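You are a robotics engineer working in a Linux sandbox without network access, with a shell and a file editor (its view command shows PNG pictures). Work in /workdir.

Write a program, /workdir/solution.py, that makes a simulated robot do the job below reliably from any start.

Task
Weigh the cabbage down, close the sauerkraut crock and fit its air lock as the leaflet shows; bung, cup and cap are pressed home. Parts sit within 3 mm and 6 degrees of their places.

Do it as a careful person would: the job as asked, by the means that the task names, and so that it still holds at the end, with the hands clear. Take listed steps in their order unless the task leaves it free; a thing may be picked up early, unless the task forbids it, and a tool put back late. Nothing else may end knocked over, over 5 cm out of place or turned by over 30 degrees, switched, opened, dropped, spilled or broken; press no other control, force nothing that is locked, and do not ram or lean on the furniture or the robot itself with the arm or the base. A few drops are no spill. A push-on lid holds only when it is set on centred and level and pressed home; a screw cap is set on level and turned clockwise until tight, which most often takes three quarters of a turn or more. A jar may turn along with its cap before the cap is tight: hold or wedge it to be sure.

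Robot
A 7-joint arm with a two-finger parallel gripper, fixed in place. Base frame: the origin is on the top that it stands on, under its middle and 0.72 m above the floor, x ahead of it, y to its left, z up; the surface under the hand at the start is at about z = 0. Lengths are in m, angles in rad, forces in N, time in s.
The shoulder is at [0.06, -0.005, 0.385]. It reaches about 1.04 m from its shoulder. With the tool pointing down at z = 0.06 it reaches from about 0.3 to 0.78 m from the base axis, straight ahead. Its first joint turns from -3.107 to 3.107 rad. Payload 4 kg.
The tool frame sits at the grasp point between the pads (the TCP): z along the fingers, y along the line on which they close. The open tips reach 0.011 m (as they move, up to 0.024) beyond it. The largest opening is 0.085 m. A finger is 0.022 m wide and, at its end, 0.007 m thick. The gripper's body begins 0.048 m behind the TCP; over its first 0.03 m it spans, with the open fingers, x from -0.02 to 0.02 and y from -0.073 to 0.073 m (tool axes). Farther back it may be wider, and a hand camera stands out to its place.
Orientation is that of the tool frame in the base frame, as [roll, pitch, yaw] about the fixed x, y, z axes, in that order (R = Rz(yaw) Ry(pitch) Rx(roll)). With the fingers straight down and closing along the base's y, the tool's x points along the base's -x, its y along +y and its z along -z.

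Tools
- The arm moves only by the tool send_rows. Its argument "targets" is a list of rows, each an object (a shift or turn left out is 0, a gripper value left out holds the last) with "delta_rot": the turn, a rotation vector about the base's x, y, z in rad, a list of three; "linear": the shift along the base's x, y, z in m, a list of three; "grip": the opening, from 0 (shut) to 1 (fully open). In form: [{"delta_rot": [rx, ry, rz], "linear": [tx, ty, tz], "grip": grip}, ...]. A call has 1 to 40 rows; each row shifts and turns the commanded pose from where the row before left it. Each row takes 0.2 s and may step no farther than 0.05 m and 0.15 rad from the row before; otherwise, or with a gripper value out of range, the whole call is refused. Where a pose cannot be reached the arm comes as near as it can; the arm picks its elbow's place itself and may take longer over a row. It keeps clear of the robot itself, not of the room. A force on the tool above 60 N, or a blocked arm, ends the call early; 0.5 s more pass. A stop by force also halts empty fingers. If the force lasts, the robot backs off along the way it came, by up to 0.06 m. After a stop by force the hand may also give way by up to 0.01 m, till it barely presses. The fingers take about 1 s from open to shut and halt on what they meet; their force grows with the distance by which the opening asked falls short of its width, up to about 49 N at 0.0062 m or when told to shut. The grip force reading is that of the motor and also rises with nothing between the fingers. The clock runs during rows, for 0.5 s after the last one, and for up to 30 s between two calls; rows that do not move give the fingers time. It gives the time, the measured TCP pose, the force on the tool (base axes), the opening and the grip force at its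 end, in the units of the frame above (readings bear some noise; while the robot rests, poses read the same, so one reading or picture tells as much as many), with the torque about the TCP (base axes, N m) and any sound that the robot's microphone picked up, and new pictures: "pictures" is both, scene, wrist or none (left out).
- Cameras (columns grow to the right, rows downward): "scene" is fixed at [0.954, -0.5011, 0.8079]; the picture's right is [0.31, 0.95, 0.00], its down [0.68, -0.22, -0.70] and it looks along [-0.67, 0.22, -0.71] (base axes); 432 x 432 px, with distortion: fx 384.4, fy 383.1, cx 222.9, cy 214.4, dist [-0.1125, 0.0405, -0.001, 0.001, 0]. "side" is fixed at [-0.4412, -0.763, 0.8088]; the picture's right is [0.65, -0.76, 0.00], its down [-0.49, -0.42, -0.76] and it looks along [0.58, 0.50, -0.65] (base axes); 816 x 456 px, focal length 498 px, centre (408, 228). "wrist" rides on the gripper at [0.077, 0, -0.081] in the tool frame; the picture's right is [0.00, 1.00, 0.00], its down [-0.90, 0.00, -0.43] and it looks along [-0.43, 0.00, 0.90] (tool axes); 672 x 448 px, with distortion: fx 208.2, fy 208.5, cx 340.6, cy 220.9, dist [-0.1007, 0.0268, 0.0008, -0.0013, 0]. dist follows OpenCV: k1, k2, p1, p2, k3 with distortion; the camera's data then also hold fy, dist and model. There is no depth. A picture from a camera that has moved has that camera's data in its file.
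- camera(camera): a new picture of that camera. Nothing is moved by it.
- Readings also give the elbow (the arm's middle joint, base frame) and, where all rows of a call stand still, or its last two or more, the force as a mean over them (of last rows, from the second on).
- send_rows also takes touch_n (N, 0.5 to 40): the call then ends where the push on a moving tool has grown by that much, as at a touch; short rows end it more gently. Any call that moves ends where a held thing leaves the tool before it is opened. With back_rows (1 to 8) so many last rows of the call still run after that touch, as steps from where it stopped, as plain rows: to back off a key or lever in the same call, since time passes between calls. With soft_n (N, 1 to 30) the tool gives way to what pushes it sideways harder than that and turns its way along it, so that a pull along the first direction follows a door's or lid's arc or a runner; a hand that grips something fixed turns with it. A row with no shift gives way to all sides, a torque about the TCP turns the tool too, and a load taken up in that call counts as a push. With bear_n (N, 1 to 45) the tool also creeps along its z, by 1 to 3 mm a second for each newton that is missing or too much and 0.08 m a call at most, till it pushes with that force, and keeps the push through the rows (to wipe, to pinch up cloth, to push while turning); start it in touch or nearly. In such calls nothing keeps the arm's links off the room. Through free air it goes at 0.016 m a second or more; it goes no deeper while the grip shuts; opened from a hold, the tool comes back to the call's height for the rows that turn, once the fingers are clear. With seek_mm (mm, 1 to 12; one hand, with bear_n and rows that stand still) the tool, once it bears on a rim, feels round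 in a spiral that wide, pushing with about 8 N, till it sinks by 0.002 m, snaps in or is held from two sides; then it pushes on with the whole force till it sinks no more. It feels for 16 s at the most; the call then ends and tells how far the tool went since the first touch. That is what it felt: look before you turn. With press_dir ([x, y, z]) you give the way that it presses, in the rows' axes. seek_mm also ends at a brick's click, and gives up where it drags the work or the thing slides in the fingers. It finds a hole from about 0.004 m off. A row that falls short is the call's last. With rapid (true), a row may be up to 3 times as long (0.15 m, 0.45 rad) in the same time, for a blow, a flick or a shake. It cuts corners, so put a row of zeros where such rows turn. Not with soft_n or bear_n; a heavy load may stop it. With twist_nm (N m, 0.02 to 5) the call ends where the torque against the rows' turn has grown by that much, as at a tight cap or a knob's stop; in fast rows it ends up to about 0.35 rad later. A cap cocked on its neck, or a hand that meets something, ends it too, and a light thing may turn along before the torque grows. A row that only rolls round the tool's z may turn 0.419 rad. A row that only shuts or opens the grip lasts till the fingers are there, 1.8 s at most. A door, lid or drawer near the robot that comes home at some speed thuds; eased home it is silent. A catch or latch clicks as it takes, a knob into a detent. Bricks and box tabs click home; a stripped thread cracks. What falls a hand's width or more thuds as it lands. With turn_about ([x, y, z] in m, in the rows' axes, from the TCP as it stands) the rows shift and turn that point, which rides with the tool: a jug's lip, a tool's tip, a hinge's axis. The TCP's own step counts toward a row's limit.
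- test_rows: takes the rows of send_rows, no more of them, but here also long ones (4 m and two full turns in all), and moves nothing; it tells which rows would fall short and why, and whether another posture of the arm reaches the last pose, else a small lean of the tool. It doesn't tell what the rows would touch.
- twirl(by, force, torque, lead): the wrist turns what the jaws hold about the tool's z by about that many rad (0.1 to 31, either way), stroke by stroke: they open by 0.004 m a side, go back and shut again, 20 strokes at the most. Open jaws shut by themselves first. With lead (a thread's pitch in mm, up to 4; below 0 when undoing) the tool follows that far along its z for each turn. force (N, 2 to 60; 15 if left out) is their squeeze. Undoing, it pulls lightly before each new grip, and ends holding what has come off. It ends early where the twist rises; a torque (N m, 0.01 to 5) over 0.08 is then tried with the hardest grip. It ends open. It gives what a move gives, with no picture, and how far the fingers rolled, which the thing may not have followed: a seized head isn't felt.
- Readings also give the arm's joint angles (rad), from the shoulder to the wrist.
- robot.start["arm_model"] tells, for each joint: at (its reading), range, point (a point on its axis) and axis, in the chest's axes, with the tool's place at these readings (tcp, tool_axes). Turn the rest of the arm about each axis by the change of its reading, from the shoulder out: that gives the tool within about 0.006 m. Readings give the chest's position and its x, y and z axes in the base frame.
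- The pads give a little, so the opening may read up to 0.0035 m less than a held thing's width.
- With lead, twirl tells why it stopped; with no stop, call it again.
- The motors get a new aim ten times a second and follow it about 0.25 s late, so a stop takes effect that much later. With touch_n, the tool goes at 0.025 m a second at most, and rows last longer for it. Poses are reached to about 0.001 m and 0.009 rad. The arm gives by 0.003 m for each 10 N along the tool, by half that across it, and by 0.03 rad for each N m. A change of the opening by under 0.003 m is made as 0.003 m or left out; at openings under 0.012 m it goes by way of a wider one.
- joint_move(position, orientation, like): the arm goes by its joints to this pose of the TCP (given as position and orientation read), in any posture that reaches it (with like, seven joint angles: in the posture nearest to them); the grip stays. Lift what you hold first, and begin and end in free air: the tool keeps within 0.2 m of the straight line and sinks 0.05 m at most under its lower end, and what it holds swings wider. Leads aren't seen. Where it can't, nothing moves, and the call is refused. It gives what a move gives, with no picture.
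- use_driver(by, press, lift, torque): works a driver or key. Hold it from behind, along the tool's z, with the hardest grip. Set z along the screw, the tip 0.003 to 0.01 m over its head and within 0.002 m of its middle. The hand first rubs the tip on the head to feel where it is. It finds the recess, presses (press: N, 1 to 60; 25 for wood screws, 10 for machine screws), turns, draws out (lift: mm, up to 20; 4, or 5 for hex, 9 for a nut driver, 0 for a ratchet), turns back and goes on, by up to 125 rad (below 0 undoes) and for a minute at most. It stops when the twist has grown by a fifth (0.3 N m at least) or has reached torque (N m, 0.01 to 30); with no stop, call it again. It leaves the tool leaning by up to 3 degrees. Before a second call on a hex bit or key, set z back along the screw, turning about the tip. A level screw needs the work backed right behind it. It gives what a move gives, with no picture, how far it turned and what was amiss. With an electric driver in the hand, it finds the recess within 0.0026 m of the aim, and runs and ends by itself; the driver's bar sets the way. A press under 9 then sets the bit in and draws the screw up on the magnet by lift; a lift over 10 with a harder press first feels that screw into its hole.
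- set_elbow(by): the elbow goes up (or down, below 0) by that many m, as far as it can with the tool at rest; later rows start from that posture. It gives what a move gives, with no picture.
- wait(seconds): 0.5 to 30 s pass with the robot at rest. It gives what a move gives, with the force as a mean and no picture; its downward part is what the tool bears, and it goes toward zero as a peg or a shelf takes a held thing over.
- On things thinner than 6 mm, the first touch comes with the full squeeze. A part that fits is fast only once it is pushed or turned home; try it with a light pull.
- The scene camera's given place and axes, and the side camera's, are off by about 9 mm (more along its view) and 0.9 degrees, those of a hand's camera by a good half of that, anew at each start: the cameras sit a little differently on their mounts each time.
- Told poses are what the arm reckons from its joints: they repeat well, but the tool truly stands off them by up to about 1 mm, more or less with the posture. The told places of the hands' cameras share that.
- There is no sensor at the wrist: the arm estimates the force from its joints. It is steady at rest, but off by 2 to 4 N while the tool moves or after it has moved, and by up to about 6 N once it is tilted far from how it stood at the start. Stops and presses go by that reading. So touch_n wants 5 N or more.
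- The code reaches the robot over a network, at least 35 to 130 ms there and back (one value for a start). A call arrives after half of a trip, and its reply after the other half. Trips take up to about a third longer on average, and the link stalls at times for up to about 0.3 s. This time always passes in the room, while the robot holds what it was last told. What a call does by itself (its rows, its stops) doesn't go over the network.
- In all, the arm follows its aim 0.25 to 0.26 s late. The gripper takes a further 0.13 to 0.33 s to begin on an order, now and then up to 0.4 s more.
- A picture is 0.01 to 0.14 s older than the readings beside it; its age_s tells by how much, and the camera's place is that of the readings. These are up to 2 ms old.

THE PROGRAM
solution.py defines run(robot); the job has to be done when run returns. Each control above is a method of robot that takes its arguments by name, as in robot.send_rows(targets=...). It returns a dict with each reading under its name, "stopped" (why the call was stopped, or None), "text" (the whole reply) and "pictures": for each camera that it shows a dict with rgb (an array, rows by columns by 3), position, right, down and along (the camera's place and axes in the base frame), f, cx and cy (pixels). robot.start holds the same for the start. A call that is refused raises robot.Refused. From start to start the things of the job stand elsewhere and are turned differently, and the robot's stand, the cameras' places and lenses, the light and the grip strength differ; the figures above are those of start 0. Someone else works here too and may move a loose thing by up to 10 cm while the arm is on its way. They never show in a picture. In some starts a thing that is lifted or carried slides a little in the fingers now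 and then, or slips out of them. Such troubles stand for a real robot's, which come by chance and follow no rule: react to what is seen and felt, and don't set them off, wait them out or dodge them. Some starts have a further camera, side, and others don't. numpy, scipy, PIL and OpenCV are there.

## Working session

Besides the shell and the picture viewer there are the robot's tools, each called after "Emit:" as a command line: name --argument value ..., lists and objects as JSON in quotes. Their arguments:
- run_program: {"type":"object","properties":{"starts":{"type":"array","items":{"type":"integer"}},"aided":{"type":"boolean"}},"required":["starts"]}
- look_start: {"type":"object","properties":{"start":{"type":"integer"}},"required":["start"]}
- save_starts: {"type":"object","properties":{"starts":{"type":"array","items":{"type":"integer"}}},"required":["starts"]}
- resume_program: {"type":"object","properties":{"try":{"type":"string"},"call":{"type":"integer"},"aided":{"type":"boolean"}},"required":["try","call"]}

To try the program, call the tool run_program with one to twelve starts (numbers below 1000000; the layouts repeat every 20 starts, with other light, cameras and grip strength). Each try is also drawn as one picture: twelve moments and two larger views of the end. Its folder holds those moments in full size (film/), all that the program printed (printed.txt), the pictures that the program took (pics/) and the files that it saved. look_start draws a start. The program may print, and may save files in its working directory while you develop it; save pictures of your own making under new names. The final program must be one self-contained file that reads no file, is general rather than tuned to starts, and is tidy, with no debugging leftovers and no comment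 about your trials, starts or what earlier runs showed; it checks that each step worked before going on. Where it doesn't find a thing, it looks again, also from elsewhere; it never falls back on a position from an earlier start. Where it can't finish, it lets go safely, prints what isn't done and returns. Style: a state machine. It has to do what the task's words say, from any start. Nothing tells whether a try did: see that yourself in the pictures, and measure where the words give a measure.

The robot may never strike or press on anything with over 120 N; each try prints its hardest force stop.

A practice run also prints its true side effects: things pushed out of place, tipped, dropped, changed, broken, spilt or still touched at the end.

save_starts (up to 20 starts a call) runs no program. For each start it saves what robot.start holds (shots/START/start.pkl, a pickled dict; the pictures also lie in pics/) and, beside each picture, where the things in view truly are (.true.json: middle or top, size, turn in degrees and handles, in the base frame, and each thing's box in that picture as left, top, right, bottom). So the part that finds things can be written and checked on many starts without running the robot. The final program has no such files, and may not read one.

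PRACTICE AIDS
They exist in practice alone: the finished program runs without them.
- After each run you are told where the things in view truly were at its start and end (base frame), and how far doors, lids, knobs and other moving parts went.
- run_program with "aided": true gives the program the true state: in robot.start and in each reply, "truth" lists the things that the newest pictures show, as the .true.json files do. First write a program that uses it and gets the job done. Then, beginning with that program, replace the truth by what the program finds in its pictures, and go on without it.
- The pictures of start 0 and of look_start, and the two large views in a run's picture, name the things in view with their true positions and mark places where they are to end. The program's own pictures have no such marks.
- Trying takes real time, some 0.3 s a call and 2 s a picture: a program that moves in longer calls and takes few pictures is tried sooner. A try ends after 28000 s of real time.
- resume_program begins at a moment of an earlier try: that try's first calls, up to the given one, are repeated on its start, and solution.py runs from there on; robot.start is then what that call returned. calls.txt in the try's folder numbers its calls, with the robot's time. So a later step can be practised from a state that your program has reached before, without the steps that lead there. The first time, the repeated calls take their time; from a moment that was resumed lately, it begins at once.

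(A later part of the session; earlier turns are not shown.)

```bash
cd /workdir && ls -la src dev runs && wc -l src/*.py && cat src/s1_geometry.py src/s2_parts.py
```

```text
dev:
total 92
drwxr-xr-x 2 agent agent 4096 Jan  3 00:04 .
drwxr-xr-x 9 agent agent 4096 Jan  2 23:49 ..
-rw-r--r-- 1 agent agent 1771 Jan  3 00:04 a.txt
-rw-r--r-- 1 agent agent  885 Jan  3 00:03 b.txt
-rw-r--r-- 1 agent agent 2563 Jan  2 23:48 ba.py
-rw-r--r-- 1 agent agent 1268 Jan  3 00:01 c1.py
-rw-r--r-- 1 agent agent  823 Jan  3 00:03 core.py
-rw-r--r-- 1 agent agent 1162 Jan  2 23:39 e1.py
-rw-r--r-- 1 agent agent 1431 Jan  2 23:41 e2.py
-rw-r--r-- 1 agent agent 1768 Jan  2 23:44 e3.py
-rw-r--r-- 1 agent agent 4222 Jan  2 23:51 e4.py
-rw-r--r-- 1 agent agent 3254 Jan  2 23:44 lib.py
-rw-r--r-- 1 agent agent 1841 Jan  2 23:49 m1.py
-rw-r--r-- 1 agent agent 2994 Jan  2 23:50 m2.py
-rw-r--r-- 1 agent agent 2377 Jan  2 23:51 m3.py
-rw-r--r-- 1 agent agent 2640 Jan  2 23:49 meas.py
-rw-r--r-- 1 agent agent  604 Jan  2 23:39 mont.py
-rw-r--r-- 1 agent agent  616 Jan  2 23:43 show.py
-rw-r--r-- 1 agent agent  515 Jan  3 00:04 t0.py
-rw-r--r-- 1 agent agent 1836 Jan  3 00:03 t1.py
-rw-r--r-- 1 agent agent 1052 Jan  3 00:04 t2.py
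-rw-r--r-- 1 agent agent  236 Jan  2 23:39 truth.py

runs:
total 44
drwxr-xr-x 11 agent agent 4096 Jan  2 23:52 .
drwxr-xr-x  9 agent agent 4096 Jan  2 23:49 ..
drwxr-xr-x  4 agent agent 4096 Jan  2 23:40 002_start0
drwxr-xr-x  4 agent agent 4096 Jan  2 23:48 003_start0
drwxr-xr-x  4 agent agent 4096 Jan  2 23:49 004_start22
drwxr-xr-x  4 agent agent 4096 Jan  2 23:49 004_start24
drwxr-xr-x  4 agent agent 4096 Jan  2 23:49 004_start25
drwxr-xr-x  4 agent agent 4096 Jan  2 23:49 004_start27
drwxr-xr-x  4 agent agent 4096 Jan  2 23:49 004_start31
drwxr-xr-x  4 agent agent 4096 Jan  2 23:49 004_start37
drwxr-xr-x  4 agent agent 4096 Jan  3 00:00 005_start6

src:
total 80
drwxr-xr-x 2 agent agent  4096 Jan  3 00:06 .
drwxr-xr-x 9 agent agent  4096 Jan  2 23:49 ..
-rw-r--r-- 1 agent agent  8237 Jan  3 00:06 s1_geometry.py
-rw-r--r-- 1 agent agent  7024 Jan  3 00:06 s2_parts.py
-rw-r--r-- 1 agent agent 16183 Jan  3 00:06 s3_vision.py
-rw-r--r-- 1 agent agent 13785 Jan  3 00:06 s4_arm.py
-rw-r--r-- 1 agent agent  5555 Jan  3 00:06 s5_plan.py
-rw-r--r-- 1 agent agent 11722 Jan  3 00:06 s6_job.py
  223 src/s1_geometry.py
  152 src/s2_parts.py
  314 src/s3_vision.py
  294 src/s4_arm.py
  121 src/s5_plan.py
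  254 src/s6_job.py
 1358 total
import itertools
from dataclasses import dataclass
from enum import Enum, auto
from functools import cache, cached_property

import cv2
import numpy as np
from scipy import ndimage
from scipy.spatial.transform import Rotation

MM = 1e-3
DEG = np.pi / 180
X, Y, Z = np.eye(3)


# --------------------------------------------------------------------------
# Poses (4 x 4 matrices)
# --------------------------------------------------------------------------

def unit(vectors):
    return vectors / np.maximum(np.linalg.norm(vectors, axis=-1, keepdims=True), 1e-12)


def heading(angle):
    return np.array([np.cos(angle), np.sin(angle), 0.0])


def bearing(vector):
    return np.arctan2(vector[1], vector[0])


def turn(vector):
    return cv2.Rodrigues(np.asarray(vector, float))[0]


def turn_between(start, end):
    """The rotation vector, in base axes, from one pose to another."""
    return Rotation.from_matrix(end[:3, :3] @ start[:3, :3].T).as_rotvec()


def pose_at(position=(0, 0, 0), axes=np.eye(3)):
    pose = np.eye(4)
    pose[:3, :3], pose[:3, 3] = axes, position
    return pose


def inverse(pose):
    return pose_at(-pose[:3, :3].T @ pose[:3, 3], pose[:3, :3].T)


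def apply(pose, points):
    return points @ pose[:3, :3].T + pose[:3, 3]


def shifted(pose, shift):
    return pose_at(pose[:3, 3] + shift, pose[:3, :3])


def turned(pose, vector, pivot):
    axes = turn(vector)
    return pose_at(pivot - axes @ pivot, axes) @ pose


def blend(start, end, share):
    return pose_at(start[:3, 3] + share * (end[:3, 3] - start[:3, 3]),
                   turn(share * turn_between(start, end)) @ start[:3, :3])


def tilt(pose):
    return np.arccos(np.clip(pose[2, 2], -1, 1))


def pointing_down(position, yaw):
    """A tool pose with the fingers down and the camera on the side of yaw."""
    return pose_at(position, np.column_stack([heading(yaw), heading(yaw - np.pi / 2), -Z]))


def grid(*axes):
    return np.stack(np.meshgrid(*axes, indexing="ij"), axis=-1)


def around(span, step):
    count = round(span / step)
    return np.arange(-count, count + 1) * step


def spaced(start, end, step):
    """Evenly spaced points between two points, the ends left out."""
    start, end = np.asarray(start, float), np.asarray(end, float)
    count = max(1, round(np.linalg.norm(end - start) / step))
    return start + (np.arange(count)[:, None] + 0.5) / count * (end - start)


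# --------------------------------------------------------------------------
# Shapes
# --------------------------------------------------------------------------

class Outline:
    """A closed anticlockwise polygon, given in mm."""

    CELL = 0.25 * MM

    def __init__(self, corners):
        self.corners = np.array(corners, float) * MM
        self.sides = list(zip(self.corners, np.roll(self.corners, -1, axis=0)))
        along = unit(np.roll(self.corners, -1, axis=0) - self.corners)
        self.sharp = self.corners[(along * np.roll(along, 1, axis=0)).sum(1) < np.cos(40 * DEG)]
        self.origin = self.corners.min(0) - 2 * self.CELL
        cells = np.round((self.corners - self.origin) / self.CELL).astype(np.int32)
        filled = cv2.fillPoly(np.zeros(cells.max(0)[::-1] + 3, np.uint8), [cells], 1)
        self.filled = cv2.erode(filled, np.ones((3, 3), np.uint8)) > 0

    def contains(self, first, second):
        rows, columns = self.filled.shape
        column = np.clip((first - self.origin[0]) / self.CELL + 0.5, 0, columns - 1).astype(int)
        row = np.clip((second - self.origin[1]) / self.CELL + 0.5, 0, rows - 1).astype(int)
        return self.filled[row, column]


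class Lathe:
    """A solid of revolution about z, from its (radius, height) outline in mm."""

    def __init__(self, corners):
        self.outline = Outline(corners)

    def contains(self, points):
        return self.outline.contains(np.hypot(points[..., 0], points[..., 1]), points[..., 2])

    def creases(self, step):
        for radius, height in self.outline.sharp:
            if radius > 0:
                angles = np.linspace(0, 2 * np.pi, max(8, round(2 * np.pi * radius / step)), endpoint=False)
                outward = np.column_stack([np.cos(angles), np.sin(angles), 0 * angles])
                yield radius * outward + height * Z, np.cross(Z, outward)

    def contours(self, eye, step):
        for (r0, z0), (r1, z1) in self.outline.sides:
            if z1 - z0 < step:
                continue
            cosine = (r0 + (eye[2] - z0) * (r1 - r0) / (z1 - z0)) / max(np.hypot(*eye[:2]), 1e-9)
            if abs(cosine) < 1:
                for side in (-1, 1):
                    outward = heading(bearing(eye) + side * np.arccos(cosine))
                    yield line(r0 * outward + z0 * Z, r1 * outward + z1 * Z, step)


class Prism:
    """An (x, y) outline drawn out between two heights, all in mm."""

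    def __init__(self, corners, bottom, top):
        self.outline = Outline(corners)
        self.bottom, self.top = bottom * MM, top * MM

    def contains(self, points):
        between = (points[..., 2] > self.bottom + Outline.CELL) & (points[..., 2] < self.top - Outline.CELL)
        return between & self.outline.contains(points[..., 0], points[..., 1])

    def creases(self, step):
        for (start, end), height in itertools.product(self.outline.sides, (self.bottom, self.top)):
            yield line([*start, height], [*end, height], step)
        for corner in self.outline.sharp:
            yield line([*corner, self.bottom], [*corner, self.top], step)

    def contours(self, eye, step):
        return ()


def line(start, end, step):
    points = spaced(start, end, step)
    return points, np.tile(unit(np.subtract(end, start)), (len(points), 1))


def box(x0, x1, y0, y1, z0, z1):
    return Prism([(x0, y0), (x1, y0), (x1, y1), (x0, y1)], z0, z1)


def arc(radius, cut, count):
    """The corners of the part of a circle that lies beyond y = cut."""
    first = np.arcsin(cut / radius)
    return [radius * heading(angle)[:2] for angle in np.linspace(first, np.pi - first, count)]


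class Shape:
    """A union of solids that knows which of its edges an eye can see."""

    def __init__(self, solids, step):
        self.solids, self.step = solids, step * MM
        creases = [crease for solid in solids for crease in solid.creases(self.step)]
        self.points, self.tangents = map(np.vstack, zip(*creases))
        low, high = self.points.min(0), self.points.max(0)
        self.middle, self.height = np.round((low + high) / 2, 4), high[2]
        self.radius = np.linalg.norm((self.points - self.middle)[:, :2], axis=1).max()
        self.reach = np.linalg.norm(self.points - self.middle, axis=1).max()

    @cached_property
    def skin(self):
        """Points all over the surface."""
        low, high = self.points.min(0), self.points.max(0)
        cells = grid(*(np.arange(low[i] + 0.5 * MM, high[i], 2 * MM) for i in range(3)))
        filled = np.any([solid.contains(cells) for solid in self.solids], axis=0)
        return np.vstack([self.points, cells[filled & ~ndimage.binary_erosion(filled)] + 1.5 * MM * Z])

    def hides(self, points, eye):
        """Whether the shape stands between each point and the eye (own frame)."""
        rays = unit(eye - points)
        nearest = ((self.middle - points) * rays).sum(1)
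        spare = self.reach ** 2 + nearest ** 2 - ((self.middle - points) ** 2).sum(1)
        half = np.sqrt(np.maximum(spare, 0))
        first, last = np.maximum(nearest - half, 0.8 * MM), nearest + half
        hidden = (spare > 0) & (last > first)
        lengths = first[hidden, None] + (last - first)[hidden, None] * np.linspace(0, 1, 56) ** 1.4
        samples = points[hidden, None] + rays[hidden, None] * lengths[..., None]
        hidden[hidden] = np.any([solid.contains(samples).any(1) for solid in self.solids], axis=0)
        return hidden

    def edges(self, eye):
        """Points and tangents of the edges seen from the eye (own frame)."""
        contours = [contour for solid in self.solids for contour in solid.contours(eye, self.step)]
        points, tangents = map(np.vstack, zip((self.points, self.tangents), *contours))
        seen = ~self.hides(points, eye)
        return points[seen], tangents[seen]


# --------------------------------------------------------------------------
# The things of the job. Own frames: origin under the axis, z up; sizes in mm.
# --------------------------------------------------------------------------

@dataclass(frozen=True)
class Looks:
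    """How a thing stands out. Colours are logarithms: (brightness, red/green, green/blue)."""
    contrast: tuple     # the direction in which its colour differs from its surroundings
    level: float        # the height at which it is compared
    inner: float        # a radius that lies on the thing
    outer: float        # a radius that lies beside it
    least: tuple        # bounds of its colour
    most: tuple
    support: float      # the share of its edges that must be seen

    def admits(self, colours):
        return np.all((colours > self.least) & (colours < self.most), axis=-1)


@dataclass(frozen=True)
class Handling:
    """How a part is held and where it goes."""
    pinch: tuple        # the point that is taken between the pads
    depth: float        # how far the finger tips reach past that point
    width: float        # the part's width there
    squeeze: float      # how far the opening asked falls short of that width
    leans: tuple        # angles of the fingers to the part's axis that allow fitting it, degrees
    seat: float         # its foot's height over the foot of the crock, or of the lid if it goes on that
    entry: float        # how far it slides down into its seat
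    rim: float = 0      # the height on the seated part at which the finger tips meet a rim
    pressed: bool = False


@dataclass(frozen=True, eq=False)
class Kind:
    name: str
    shape: Shape
    looks: Looks = None
    handling: Handling = None
    round: bool = True
    lying: float = None     # its tilt when it lies on its side, degrees


def crock_shape():
    body = Lathe([(0, 0), (64, 0), (72, 50), (73.5, 110), (75.5, 155), (71.6, 155),
                  (71.6, 150), (60.5, 150), (60.5, 98), (0, 98)])
    loop = np.array([(72, -24), (88, -22), (95.5, -14), (95.5, 14), (88, 22), (72, 24),
                     (72, 16), (84, 14.5), (87.5, 11), (87.5, -11), (84, -14.5), (72, -16)])
    return Shape([body, Prism(loop, 123, 127), Prism(-loop, 123, 127)], 6)


def pads_shape():
    layers = [sorted((side * inner, side * outer)) for side in (-1, 1)
              for inner, outer in ((42.5, 44.3), (44.3, 49.3))]
    return Shape([box(-11, 11, *layer, -26.5, 7.3) for layer in layers], 2)


SLIGHT_LEANS = (0, -8, 8, -16, 16)

PADS = Kind("open finger pads", pads_shape(), round=False)
BOARD = Kind("board", Shape([box(-430, 430, -165, 165, 0, 12)], 20), round=False)
STAND = Kind(
    "wooden stand", Shape([Lathe([(5, 0), (15, 0), (15, 21), (5, 21)])], 2.5),
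    Looks((0, 1, 1), 18, 9, 25, (4.3, 0.1, 0.18), (5.7, 0.5, 0.7), 0.35))
CROCK = Kind(
    "crock", crock_shape(),
    Looks((1, 0, 1), 152, 64, 80, (4.7, -0.1, -0.05), (5.7, 0.25, 0.5), 0.3), round=False)
DISC = Kind(
    "pressing disc", Shape([Lathe([(0, 0), (57.5, 0), (57.5, 8), (11, 8), (11, 46), (0, 46)])], 4),
    Looks((1, 1, 1), 8, 48, 67, (4.4, 0.05, 0.1), (5.6, 0.5, 0.65), 0.4),
    Handling((0, 0, 34), 13, 22, 22, SLIGHT_LEANS, 98, 57))
WEIGHT = Kind(
    "half weight",
    Shape([Prism(arc(56.2, 1.5, 36) + arc(13.9, 1.5, 10)[::-1], 0, 19.8), box(-19.4, 19.4, 28.5, 39.5, 20, 37.4)], 4),
    Looks((-0.3, -1, -1), 20, 15, 48, (3.3, -0.2, -0.2), (5.4, 0.2, 0.28), 0.4),
    Handling((0, 34, 33), 9, 12, 12, SLIGHT_LEANS, 106, 49), round=False)
GASKET = Kind(
    "gasket", Shape([Lathe([(61, 0), (69.4, 0), (69.4, 10), (61, 10)])], 6),
    Looks((0, 1, 0), 7, 65, 80, (4.0, 0.2, -0.1), (5.6, 1.1, 0.4), 0.4),
    Handling((0, 65.2, 6.5), 4.8, 8, 8, (0,), 150, 5, rim=5))
LID = Kind(
    "lid",
    Shape([Lathe([(54, 0), (58, 0), (58, 9), (74, 9), (74, 14), (19.4, 20), (19.4, 48),
                  (11.8, 48), (11.8, 9), (54, 9)])], 4),
    Looks((-0.5, 1, 0), 14, 63, 85, (3.7, 0.15, -0.05), (5.2, 0.7, 0.45), 0.35),
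    Handling((0, 0, 39), 13, 39, 39, SLIGHT_LEANS, 151, 9))
BUNG = Kind(
    "bung", Shape([Lathe([(4.2, 0), (10.2, 0), (10.6, 14), (16, 14), (15.8, 26), (4.4, 26)])], 2),
    Looks((1, -0.5, -1), 20, 9, 26, (4.7, -0.15, -0.15), (5.7, 0.15, 0.18), 0.45),
    Handling((0, 0, 21), 5, 32, 5, SLIGHT_LEANS, 34, 14, pressed=True), lying=67)
CUP = Kind(
    "air lock cup",
    Shape([Lathe([(0, 0), (3.5, 0), (4, 20), (17, 20), (17, 50.3), (19.7, 50.3), (19.7, 52.8), (17, 52.8),
                  (17, 61), (15.6, 61), (15.6, 23), (4, 23), (4, 64), (0, 64)])], 2.5),
    Looks((1, 0, 0.5), 20, 9, 38, (4.6, -0.15, -0.05), (5.7, 0.2, 0.55), 0.3),
    Handling((0, 0, 35), 11, 34, 6, (-90, -80, -100), 40, 20, pressed=True), lying=86)
BELL = Kind(
    "air lock bell", Shape([Lathe([(0, 34), (11, 34), (11, 0), (12.9, 0), (12.7, 36), (0, 36)])], 2),
    Looks((0, -0.5, -0.5), 22, 5, 28, (3.8, -1.2, -0.7), (5.7, -0.12, -0.03), 0.45),
    Handling((0, 0, 27), 5, 26, 4, SLIGHT_LEANS, 70, 34, rim=31), lying=90)
CAP = Kind(
    "air lock cap", Shape([Lathe([(0, 18), (18.3, 18), (18.3, 0), (20.4, 0), (19.6, 20), (0, 20)])], 2.5),
    Looks((0, 0.4, 0), 14, 8, 32, (3.6, 0.6, -0.3), (5.5, 2.0, 0.3), 0.45),
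    Handling((0, 0, 13), 8, 41, 5, SLIGHT_LEANS, 93, 13, pressed=True), lying=90)

LEAFLET_ORDER = (DISC, WEIGHT, WEIGHT, GASKET, LID, BUNG, CUP, BELL, CAP)
AIR_LOCK = (BUNG, CUP, BELL, CAP)
LOOK_ALIKES = (BUNG, CUP, STAND)
BOARD_TOP = BOARD.shape.height


@dataclass(eq=False)
class Thing:
    kind: Kind
    pose: np.ndarray
    support: float = 0.0    # the share of its expected edges that the pictures show
    evidence: float = 0.0   # edge length seen less edge length missed, in pixels

    @property
    def middle(self):
        return apply(self.pose, self.kind.shape.middle)

    def hides(self, points, eye):
        back = inverse(self.pose)
        return self.kind.shape.hides(apply(back, points), apply(back, eye))


# --------------------------------------------------------------------------
# The hand's own shape (tool frame)
# --------------------------------------------------------------------------

FULL_GAP = 0.085


def tip_reach(gap):
    """How far the finger tips reach past the TCP; they swing on links as they close."""
    return np.sqrt(0.05715 ** 2 - (gap / 2 - 0.006) ** 2) - 0.0334


def finger_blocks(gap):
    """The corners of convex blocks that enclose the fingers, their links and the palm."""
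    tip, half = tip_reach(gap), gap / 2
    profiles = [
        (0.011, [(half, tip), (half + 0.0075, tip), (half + 0.013, tip - 0.013),
                 (half + 0.013, tip - 0.04), (half, tip - 0.04)]),
        (0.02, [(half, tip - 0.038), (half + 0.013, tip - 0.038), (half + 0.033, tip - 0.045),
                (0.074, -0.062), (0.005, -0.062)]),
        (0.0375, [(0, -0.06), (0.04, -0.06), (0.04, -0.07), (0, -0.07)])]
    return [np.array([(x, side * y, z) for x in (-width, width) for y, z in profile])
            for width, profile in profiles for side in (-1, 1)]
```

```bash
cd /workdir && cat src/s3_vision.py
```

```text
# --------------------------------------------------------------------------
# Vision: the shapes' edges are fitted to the edges in the wrist camera's pictures
# --------------------------------------------------------------------------

# How far a fit may move a thing: shifts along x, y, z and turns about them.
FIXED = np.full(6, 1e-7)
LEVEL = np.array([0.02, 0.02, 0.02, 1e-7, 1e-7, 0.3])
FREE = np.array([0.02, 0.02, 0.02, 0.3, 0.3, 0.3])


class Mount:
    """How the wrist camera truly sits, relative to its told pose."""

    def __init__(self):
        self.error = np.eye(4)


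def sample(image, pixels, method=cv2.INTER_LINEAR):
    return cv2.remap(image, np.clip(pixels, -9, 9999).astype(np.float32), None, method)


class View:
    """One picture of the wrist camera."""

    def __init__(self, picture, tool, gap, mount):
        self.picture, self.tool, self.mount = picture, tool, mount
        axes = np.column_stack([picture["right"], picture["down"], picture["along"]])
        self.told = pose_at(picture["position"], Rotation.from_matrix(axes).as_matrix())
        rgb = cv2.GaussianBlur(np.asarray(picture["rgb"], np.float32), (0, 0), 0.7)
        logs = np.log(rgb + 10)
        self.colour = np.dstack([logs.mean(2), logs[..., 0] - logs[..., 1], logs[..., 1] - logs[..., 2]])
        lab = cv2.cvtColor(rgb / 255, cv2.COLOR_RGB2Lab)
        self.slopes = gx, gy = cv2.Scharr(lab, -1, 1, 0) / 32, cv2.Scharr(lab, -1, 0, 1) / 32
        xx, yy, xy = (gx * gx).sum(2), (gy * gy).sum(2), (gx * gy).sum(2)
        self.faintest = max(0.9, 1.7 * float(np.sqrt(np.median(xx + yy))))
        self.grain = np.dstack([xx - yy, 2 * xy]) / (xx + yy + 2 * self.faintest ** 2)[..., None]
        self.blurred = {}
        hand = np.zeros(rgb.shape[:2], np.uint8)
        for block in finger_blocks(gap):
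            cv2.fillConvexPoly(hand, cv2.convexHull(self.project(apply(tool, block)).astype(np.int32)), 1)
        hand[np.flatnonzero(hand[:, round(picture["cx"])]).max():] = 1
        self.open = 1 - cv2.dilate(hand, np.ones((5, 5), np.uint8))

    @property
    def camera(self):
        return self.told @ self.mount.error

    @property
    def eye(self):
        return self.camera[:3, 3]

    def project(self, points):
        picture = self.picture
        local = apply(inverse(self.camera).astype(points.dtype), points)
        depth = np.maximum(local[..., 2], 0.005)
        x, y = local[..., 0] / depth, local[..., 1] / depth
        k1, k2, p1, p2, k3 = map(float, picture.get("dist", np.zeros(5)))
        r2 = x * x + y * y
        gain = 1 + r2 * (k1 + r2 * (k2 + r2 * k3)) + 2 * (p1 * y + p2 * x)
        return np.stack([picture["f"] * (x * gain + p2 * r2) + picture["cx"],
                         picture.get("fy", picture["f"]) * (y * gain + p1 * r2) + picture["cy"]], axis=-1)

    def shows(self, points, screens=()):
        """Which points lie in the picture and behind neither the hand nor the screening things."""
        seen = sample(self.open, self.project(points)[None], cv2.INTER_NEAREST)[0] > 0
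        for screen in screens:
            seen[seen] = ~screen.hides(points[seen], self.eye)
        return seen

    def expected_edges(self, thing, screens):
        """A thing's visible edge points, with their pixels, picture normals and pixel lengths."""
        shape = thing.kind.shape
        pose = self.tool @ thing.pose if thing.kind is PADS else thing.pose
        points, tangents = shape.edges(apply(inverse(pose), self.eye))
        points, tangents = apply(pose, points), tangents @ pose[:3, :3].T
        if thing.kind is not PADS and len(points):
            seen = self.shows(points, screens)
            points, tangents = points[seen], tangents[seen]
        pixels = self.project(points)
        along = self.project(points + tangents * shape.step / 2) - self.project(points - tangents * shape.step / 2)
        return points, pixels, unit(along)[:, ::-1] * (1, -1), np.linalg.norm(along, axis=1)

    def nearest_edges(self, pixels, normals, reach):
        """The distance along each normal to the likeliest edge; infinite where there is none."""
        offsets = around(reach + 0.5, 0.5)
        places = pixels[:, None] + normals[:, None] * offsets[:, None]
        gx, gy = (sample(slope, places, cv2.INTER_CUBIC) for slope in self.slopes)
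        nx, ny = normals.T[..., None, None]
        across = np.linalg.norm(gx * nx + gy * ny, axis=-1)
        along = np.linalg.norm(gx * ny - gy * nx, axis=-1)[:, 1:-1]
        before, here, after = across[:, :-2], across[:, 1:-1], across[:, 2:]
        peaks = (here > before) & (here >= after) & (here > self.faintest) & (here > 1.6 * along)
        merit = peaks * here / (here + 5) * np.exp(-(1.3 * offsets[1:-1] / reach) ** 2)
        exact = offsets[1:-1] + 0.25 * (before - after) / np.minimum(before - 2 * here + after, -1e-6)
        return np.where(peaks.any(1), exact[np.arange(len(pixels)), merit.argmax(1)], np.inf)

    def agreement(self, thing, shifts, step, screens):
        """For each shift of a thing, how well the picture's edges run along its own."""
        points, _, normals, lengths = self.expected_edges(thing, screens)
        if not len(points):
            return np.zeros(len(shifts))
        blur = max(1, round(0.4 * step * np.median(lengths) / thing.kind.shape.step))
        if blur not in self.blurred:
            self.blurred[blur] = (cv2.GaussianBlur(self.grain, (0, 0), 0.8 * blur)
                                  - 0.6 * cv2.GaussianBlur(self.grain, (0, 0), 3 + 2 * blur))
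        grain = sample(self.blurred[blur], self.project((points + shifts[:, None]).astype(np.float32)))
        nx, ny = normals.T
        wanted = np.column_stack([nx * nx - ny * ny, 2 * nx * ny]) * lengths[:, None]
        return grain.reshape(len(shifts), -1) @ wanted.ravel() / np.sqrt(lengths.sum())

    def constraints(self, thing, reach, screens):
        """Weighted equations 'pull . (shift of point) = miss' for the thing's edge points."""
        points, pixels, normals, _ = self.expected_edges(thing, screens)
        misses = self.nearest_edges(pixels, normals, reach) if len(points) else np.zeros(0)
        found = np.isfinite(misses)
        points, pixels, normals, misses = points[found], pixels[found], normals[found], misses[found]
        pulls = ((self.project(points + 1e-5 * np.eye(3)[:, None]) - pixels) * normals).sum(-1).T / 1e-5
        weights = 1 / np.sqrt(1 + (4 * misses / reach) ** 2) / reach
        return points, pulls * weights[:, None], misses * weights


def scan(thing, views, shifts, step, screens=()):
    """The best of the shifts for a thing, as (score, shifted thing)."""
    scores = sum(view.agreement(thing, shifts, step, screens) for view in views)
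    return scores.max(), Thing(thing.kind, shifted(thing.pose, shifts[scores.argmax()]))


def adjust(things, freedoms, views, reaches, screens=(), axes=np.eye(3), mount_freedom=FIXED):
    """Moves the things, and the camera on its mount, until their edges match the pictures."""
    scales = np.concatenate([*freedoms, mount_freedom])
    moved = np.zeros(len(scales))
    for reach in reaches:
        normal, right = np.eye(len(scales)), -moved
        for (index, thing), view in itertools.product(enumerate(things), views):
            others = [screen for screen in screens if screen is not thing]
            points, pulls, misses = view.constraints(thing, reach, others)
            rows = np.zeros((len(points), len(things) + 1, 2, 3))
            rows[:, index] = np.stack([pulls, np.cross(points - thing.middle, pulls)], axis=1) @ axes
            rows[:, -1] = -np.stack([pulls, np.cross(points - view.eye, pulls)], axis=1) @ view.camera[:3, :3]
            rows = rows.reshape(len(points), len(scales)) * scales
            normal, right = normal + rows.T @ rows, right + rows.T @ misses
        step = np.linalg.solve(normal, right)
        moved = moved + step
        *steps, (shift, spin) = (step * scales).reshape(-1, 2, 3)
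        views[0].mount.error = views[0].mount.error @ pose_at(shift, turn(spin))
        for thing, (shift, spin) in zip(things, steps):
            thing.pose = shifted(turned(thing.pose, axes @ spin, thing.middle), axes @ shift)


def rate(thing, views, screens=()):
    """Notes in the thing how well the pictures bear it out."""
    seen = expected = 0.0
    for view in views:
        _, pixels, normals, lengths = view.expected_edges(thing, screens)
        if len(pixels):
            apart = pixels[:, None] - pixels
            across = np.abs((apart * normals[:, None]).sum(-1))
            along = np.abs((apart[..., ::-1] * (1, -1) * normals[:, None]).sum(-1))
            lengths = lengths / ((across < 1.5) & (along <= lengths[:, None] / 2)).sum(1)
            seen += lengths @ np.exp(-(view.nearest_edges(pixels, normals, 2) / 1.1) ** 4)
            expected += lengths.sum()
    thing.support = seen / (expected + 20)
    thing.evidence = seen - 0.5 * (expected - seen)
    return thing


def fit(thing, views, freedom, screens=(), reaches=(5, 4, 3, 2, 2), axes=np.eye(3)):
    fitted = Thing(thing.kind, thing.pose)
    adjust([fitted], [freedom], views, reaches, screens, axes)
    return rate(fitted, views, screens)


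def levelled(thing):
    """The thing set exactly upright, or exactly upside down if that is nearer."""
    axis = thing.pose[:3, 2]
    sine = np.cross(axis, Z * np.sign(axis[2]))
    return Thing(thing.kind, turned(thing.pose, unit(sine) * np.arcsin(np.linalg.norm(sine)), thing.middle))


def has_its_colour(thing, views, screens=()):
    looks = thing.kind.looks
    centre = thing.middle + (looks.level * MM - thing.kind.shape.middle[2]) * thing.pose[:3, 2]
    ring = np.array([heading(angle) for angle in np.arange(0, 360, 15) * DEG]) * looks.inner * MM
    ring = centre + (ring if thing.kind.lying else ring @ thing.pose[:3, :3].T)
    votes = []
    for view in views:
        points = ring[view.shows(ring, screens)]
        if len(points) > 4:
            colour = np.median(sample(view.colour, view.project(points)[None])[0], axis=0)
            votes.append(looks.admits(colour))
    return sum(votes) >= max(1, len(votes) / 2)


def spots(kind, views, low, high, floor, count):
    """Places between two corners where a patch of the kind's size and colour stands out."""
    looks, cell = kind.looks, 3 * MM
    rim = round(looks.outer * MM / cell) + 1
    xs, ys = (np.arange(low[i] - rim * cell, high[i] + rim * cell, cell) for i in (0, 1))
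    places = grid(xs, ys, [floor + looks.level * MM])[:, :, 0]
    inside = places[rim:-rim, rim:-rim]

    def ring(image, radius):
        steps = [rim + np.round(heading(angle)[:2] * radius * MM / cell).astype(int)
                 for angle in np.arange(0, 360, 22.5) * DEG]
        return np.array([image[i:i + inside.shape[0], j:j + inside.shape[1]] for i, j in steps])

    total, weights = 0.0, 0.05
    for view in views:
        pixels = view.project(places)
        colour = cv2.GaussianBlur(sample(view.colour, pixels), (0, 0), 0.8)
        shade = colour @ np.float32(looks.contrast)
        contrast = np.tanh((ring(shade, looks.inner) - ring(shade, looks.outer)) / 0.25)
        shown = sample(view.open, pixels, cv2.INTER_NEAREST)
        shown = ring(shown, looks.inner) * ring(shown, looks.outer) * unit(view.eye - inside)[..., 2] ** 4
        total = total + shown * np.where(ring(looks.admits(colour), looks.inner), contrast, 0)
        weights = weights + shown
    contrasts = total / weights
    score = cv2.GaussianBlur(contrasts.mean(0) - 0.5 * contrasts.std(0), (0, 0), 1)
    peaks = (score == ndimage.maximum_filter(score, 13)) & (score > 0.03)
    return inside[peaks][np.argsort(-score[peaks])[:count]] * (1, 1, 0) + floor * Z


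def attitudes(kind, askew):
    """The orientations from which the search for a thing sets out."""
    spins = [np.eye(3)] if kind.round else [turn(Z * angle * DEG) for angle in range(0, 360, 10)]
    if kind.lying:
        tilts = [(0, 0), (180, 0), *itertools.product([kind.lying], range(0, 360, 15)),
                 *itertools.product([30, 150], range(0, 360, 45))]
    else:
        tilts = [(0, 0), *itertools.product([10, 22] if askew else [], range(0, 360, 45))]
    return [turn(heading(towards * DEG) * angle * DEG) @ spin for angle, towards in tilts for spin in spins]


def recognise(kind, spot, views, screens, askew):
    """The pose near a spot in which a thing of the kind explains the pictures best."""
    views = sorted(views, key=lambda view: -unit(view.eye - spot)[2])[:3]
    step, span = (3 * MM, 12 * MM) if kind.lying else (4 * MM, 28 * MM)
    heights = around(12 * MM, 6 * MM) - 3 * MM if kind.lying or askew else [0]
    shifts = grid(around(span, step), around(span, step), heights).reshape(-1, 3)
    guesses = []
    for axes in attitudes(kind, askew):
        lowest = (kind.shape.points @ axes[2]).min()
        origin = spot - (axes @ kind.shape.middle) * (1, 1, 0) - lowest * Z
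        guesses.append(scan(Thing(kind, pose_at(origin, axes)), views[:2], shifts, step, screens))
    guesses = [guess for _, guess in sorted(guesses, key=lambda pair: -pair[0])[:4]]
    freedom = FREE if kind.lying or askew else LEVEL
    best = max((fit(guess, views, freedom, screens) for guess in guesses), key=lambda thing: thing.evidence)
    if kind.lying:
        other_way = Thing(kind, turned(best.pose, best.pose[:3, 0] * np.pi, best.middle))
        best = max((fit(guess, views, FREE, screens) for guess in (best, other_way)),
                   key=lambda thing: thing.evidence)
    return best


def identify(kind, spot, views, screens, askew=False):
    """The thing of this kind at a spot, or None if the pictures show something else there."""
    def plausible(thing):
        return thing.support > thing.kind.looks.support and has_its_colour(thing, views, screens)

    thing = recognise(kind, spot, views, screens, askew)
    if not plausible(thing):
        return None
    for other in LOOK_ALIKES if kind in LOOK_ALIKES else ():
        if other is not kind:
            rival = recognise(other, spot, views, screens, False)
            if rival.evidence > thing.evidence and plausible(rival):
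                return None
    return thing


def detect(kind, views, low, high, screens=(), count=1, tries=6):
    """Up to count things of a kind on the board or table between two corners, the likeliest first."""
    found = []
    for spot in spots(kind, views, low, high, BOARD_TOP, tries):
        thing = identify(kind, spot, views, screens)
        if thing:
            found = distinct(found + [thing])
            if len(found) >= count and found[count - 1].support > kind.looks.support + 0.2:
                break
    return found[:count]


def distinct(things):
    kept = []
    for thing in sorted(things, key=lambda thing: -thing.support):
        if all(np.linalg.norm(thing.middle - other.middle) > 0.04 for other in kept):
            kept.append(thing)
    return kept


def find_board(views, crock):
    step = 8 * MM
    shifts = grid(around(0.12, step), around(0.16, step), [0]).reshape(-1, 3)
    guesses = [scan(Thing(BOARD, pose_at(crock.middle * (1, 1, 0), turn(Z * angle))), views, shifts, step)
               for angle in around(9 * DEG, 1.5 * DEG)]
    return fit(max(guesses, key=lambda pair: pair[0])[1], views, LEVEL * (1, 1, 0, 1, 1, 1), [crock])


def calibrate_on_pads(views):
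    """Finds the camera's place on the hand from where the open finger pads appear."""
    step = 1.5 * MM
    shifts = grid(*[around(12 * MM, step)] * 3).reshape(-1, 3)
    pads = Thing(PADS, np.eye(4))
    scores = sum(view.agreement(pads, shifts @ view.camera[:3, :3].T, step, ()) for view in views)
    views[0].mount.error = views[0].mount.error @ pose_at(-shifts[scores.argmax()])
    adjust([pads], [FIXED], views, (3, 2, 2), mount_freedom=FREE * (1, 1, 1, 0, 0, 0.03))


def calibrate_on_things(things, views, screens):
    """Refines the camera's place and aim, and the things' poses, over views from several sides."""
    adjust([Thing(PADS, np.eye(4)), *things], [FIXED] + [LEVEL] * len(things), views, (4, 3, 3, 2, 2, 2),
           screens, mount_freedom=np.repeat([5 * MM, 1 * DEG], 3))
```

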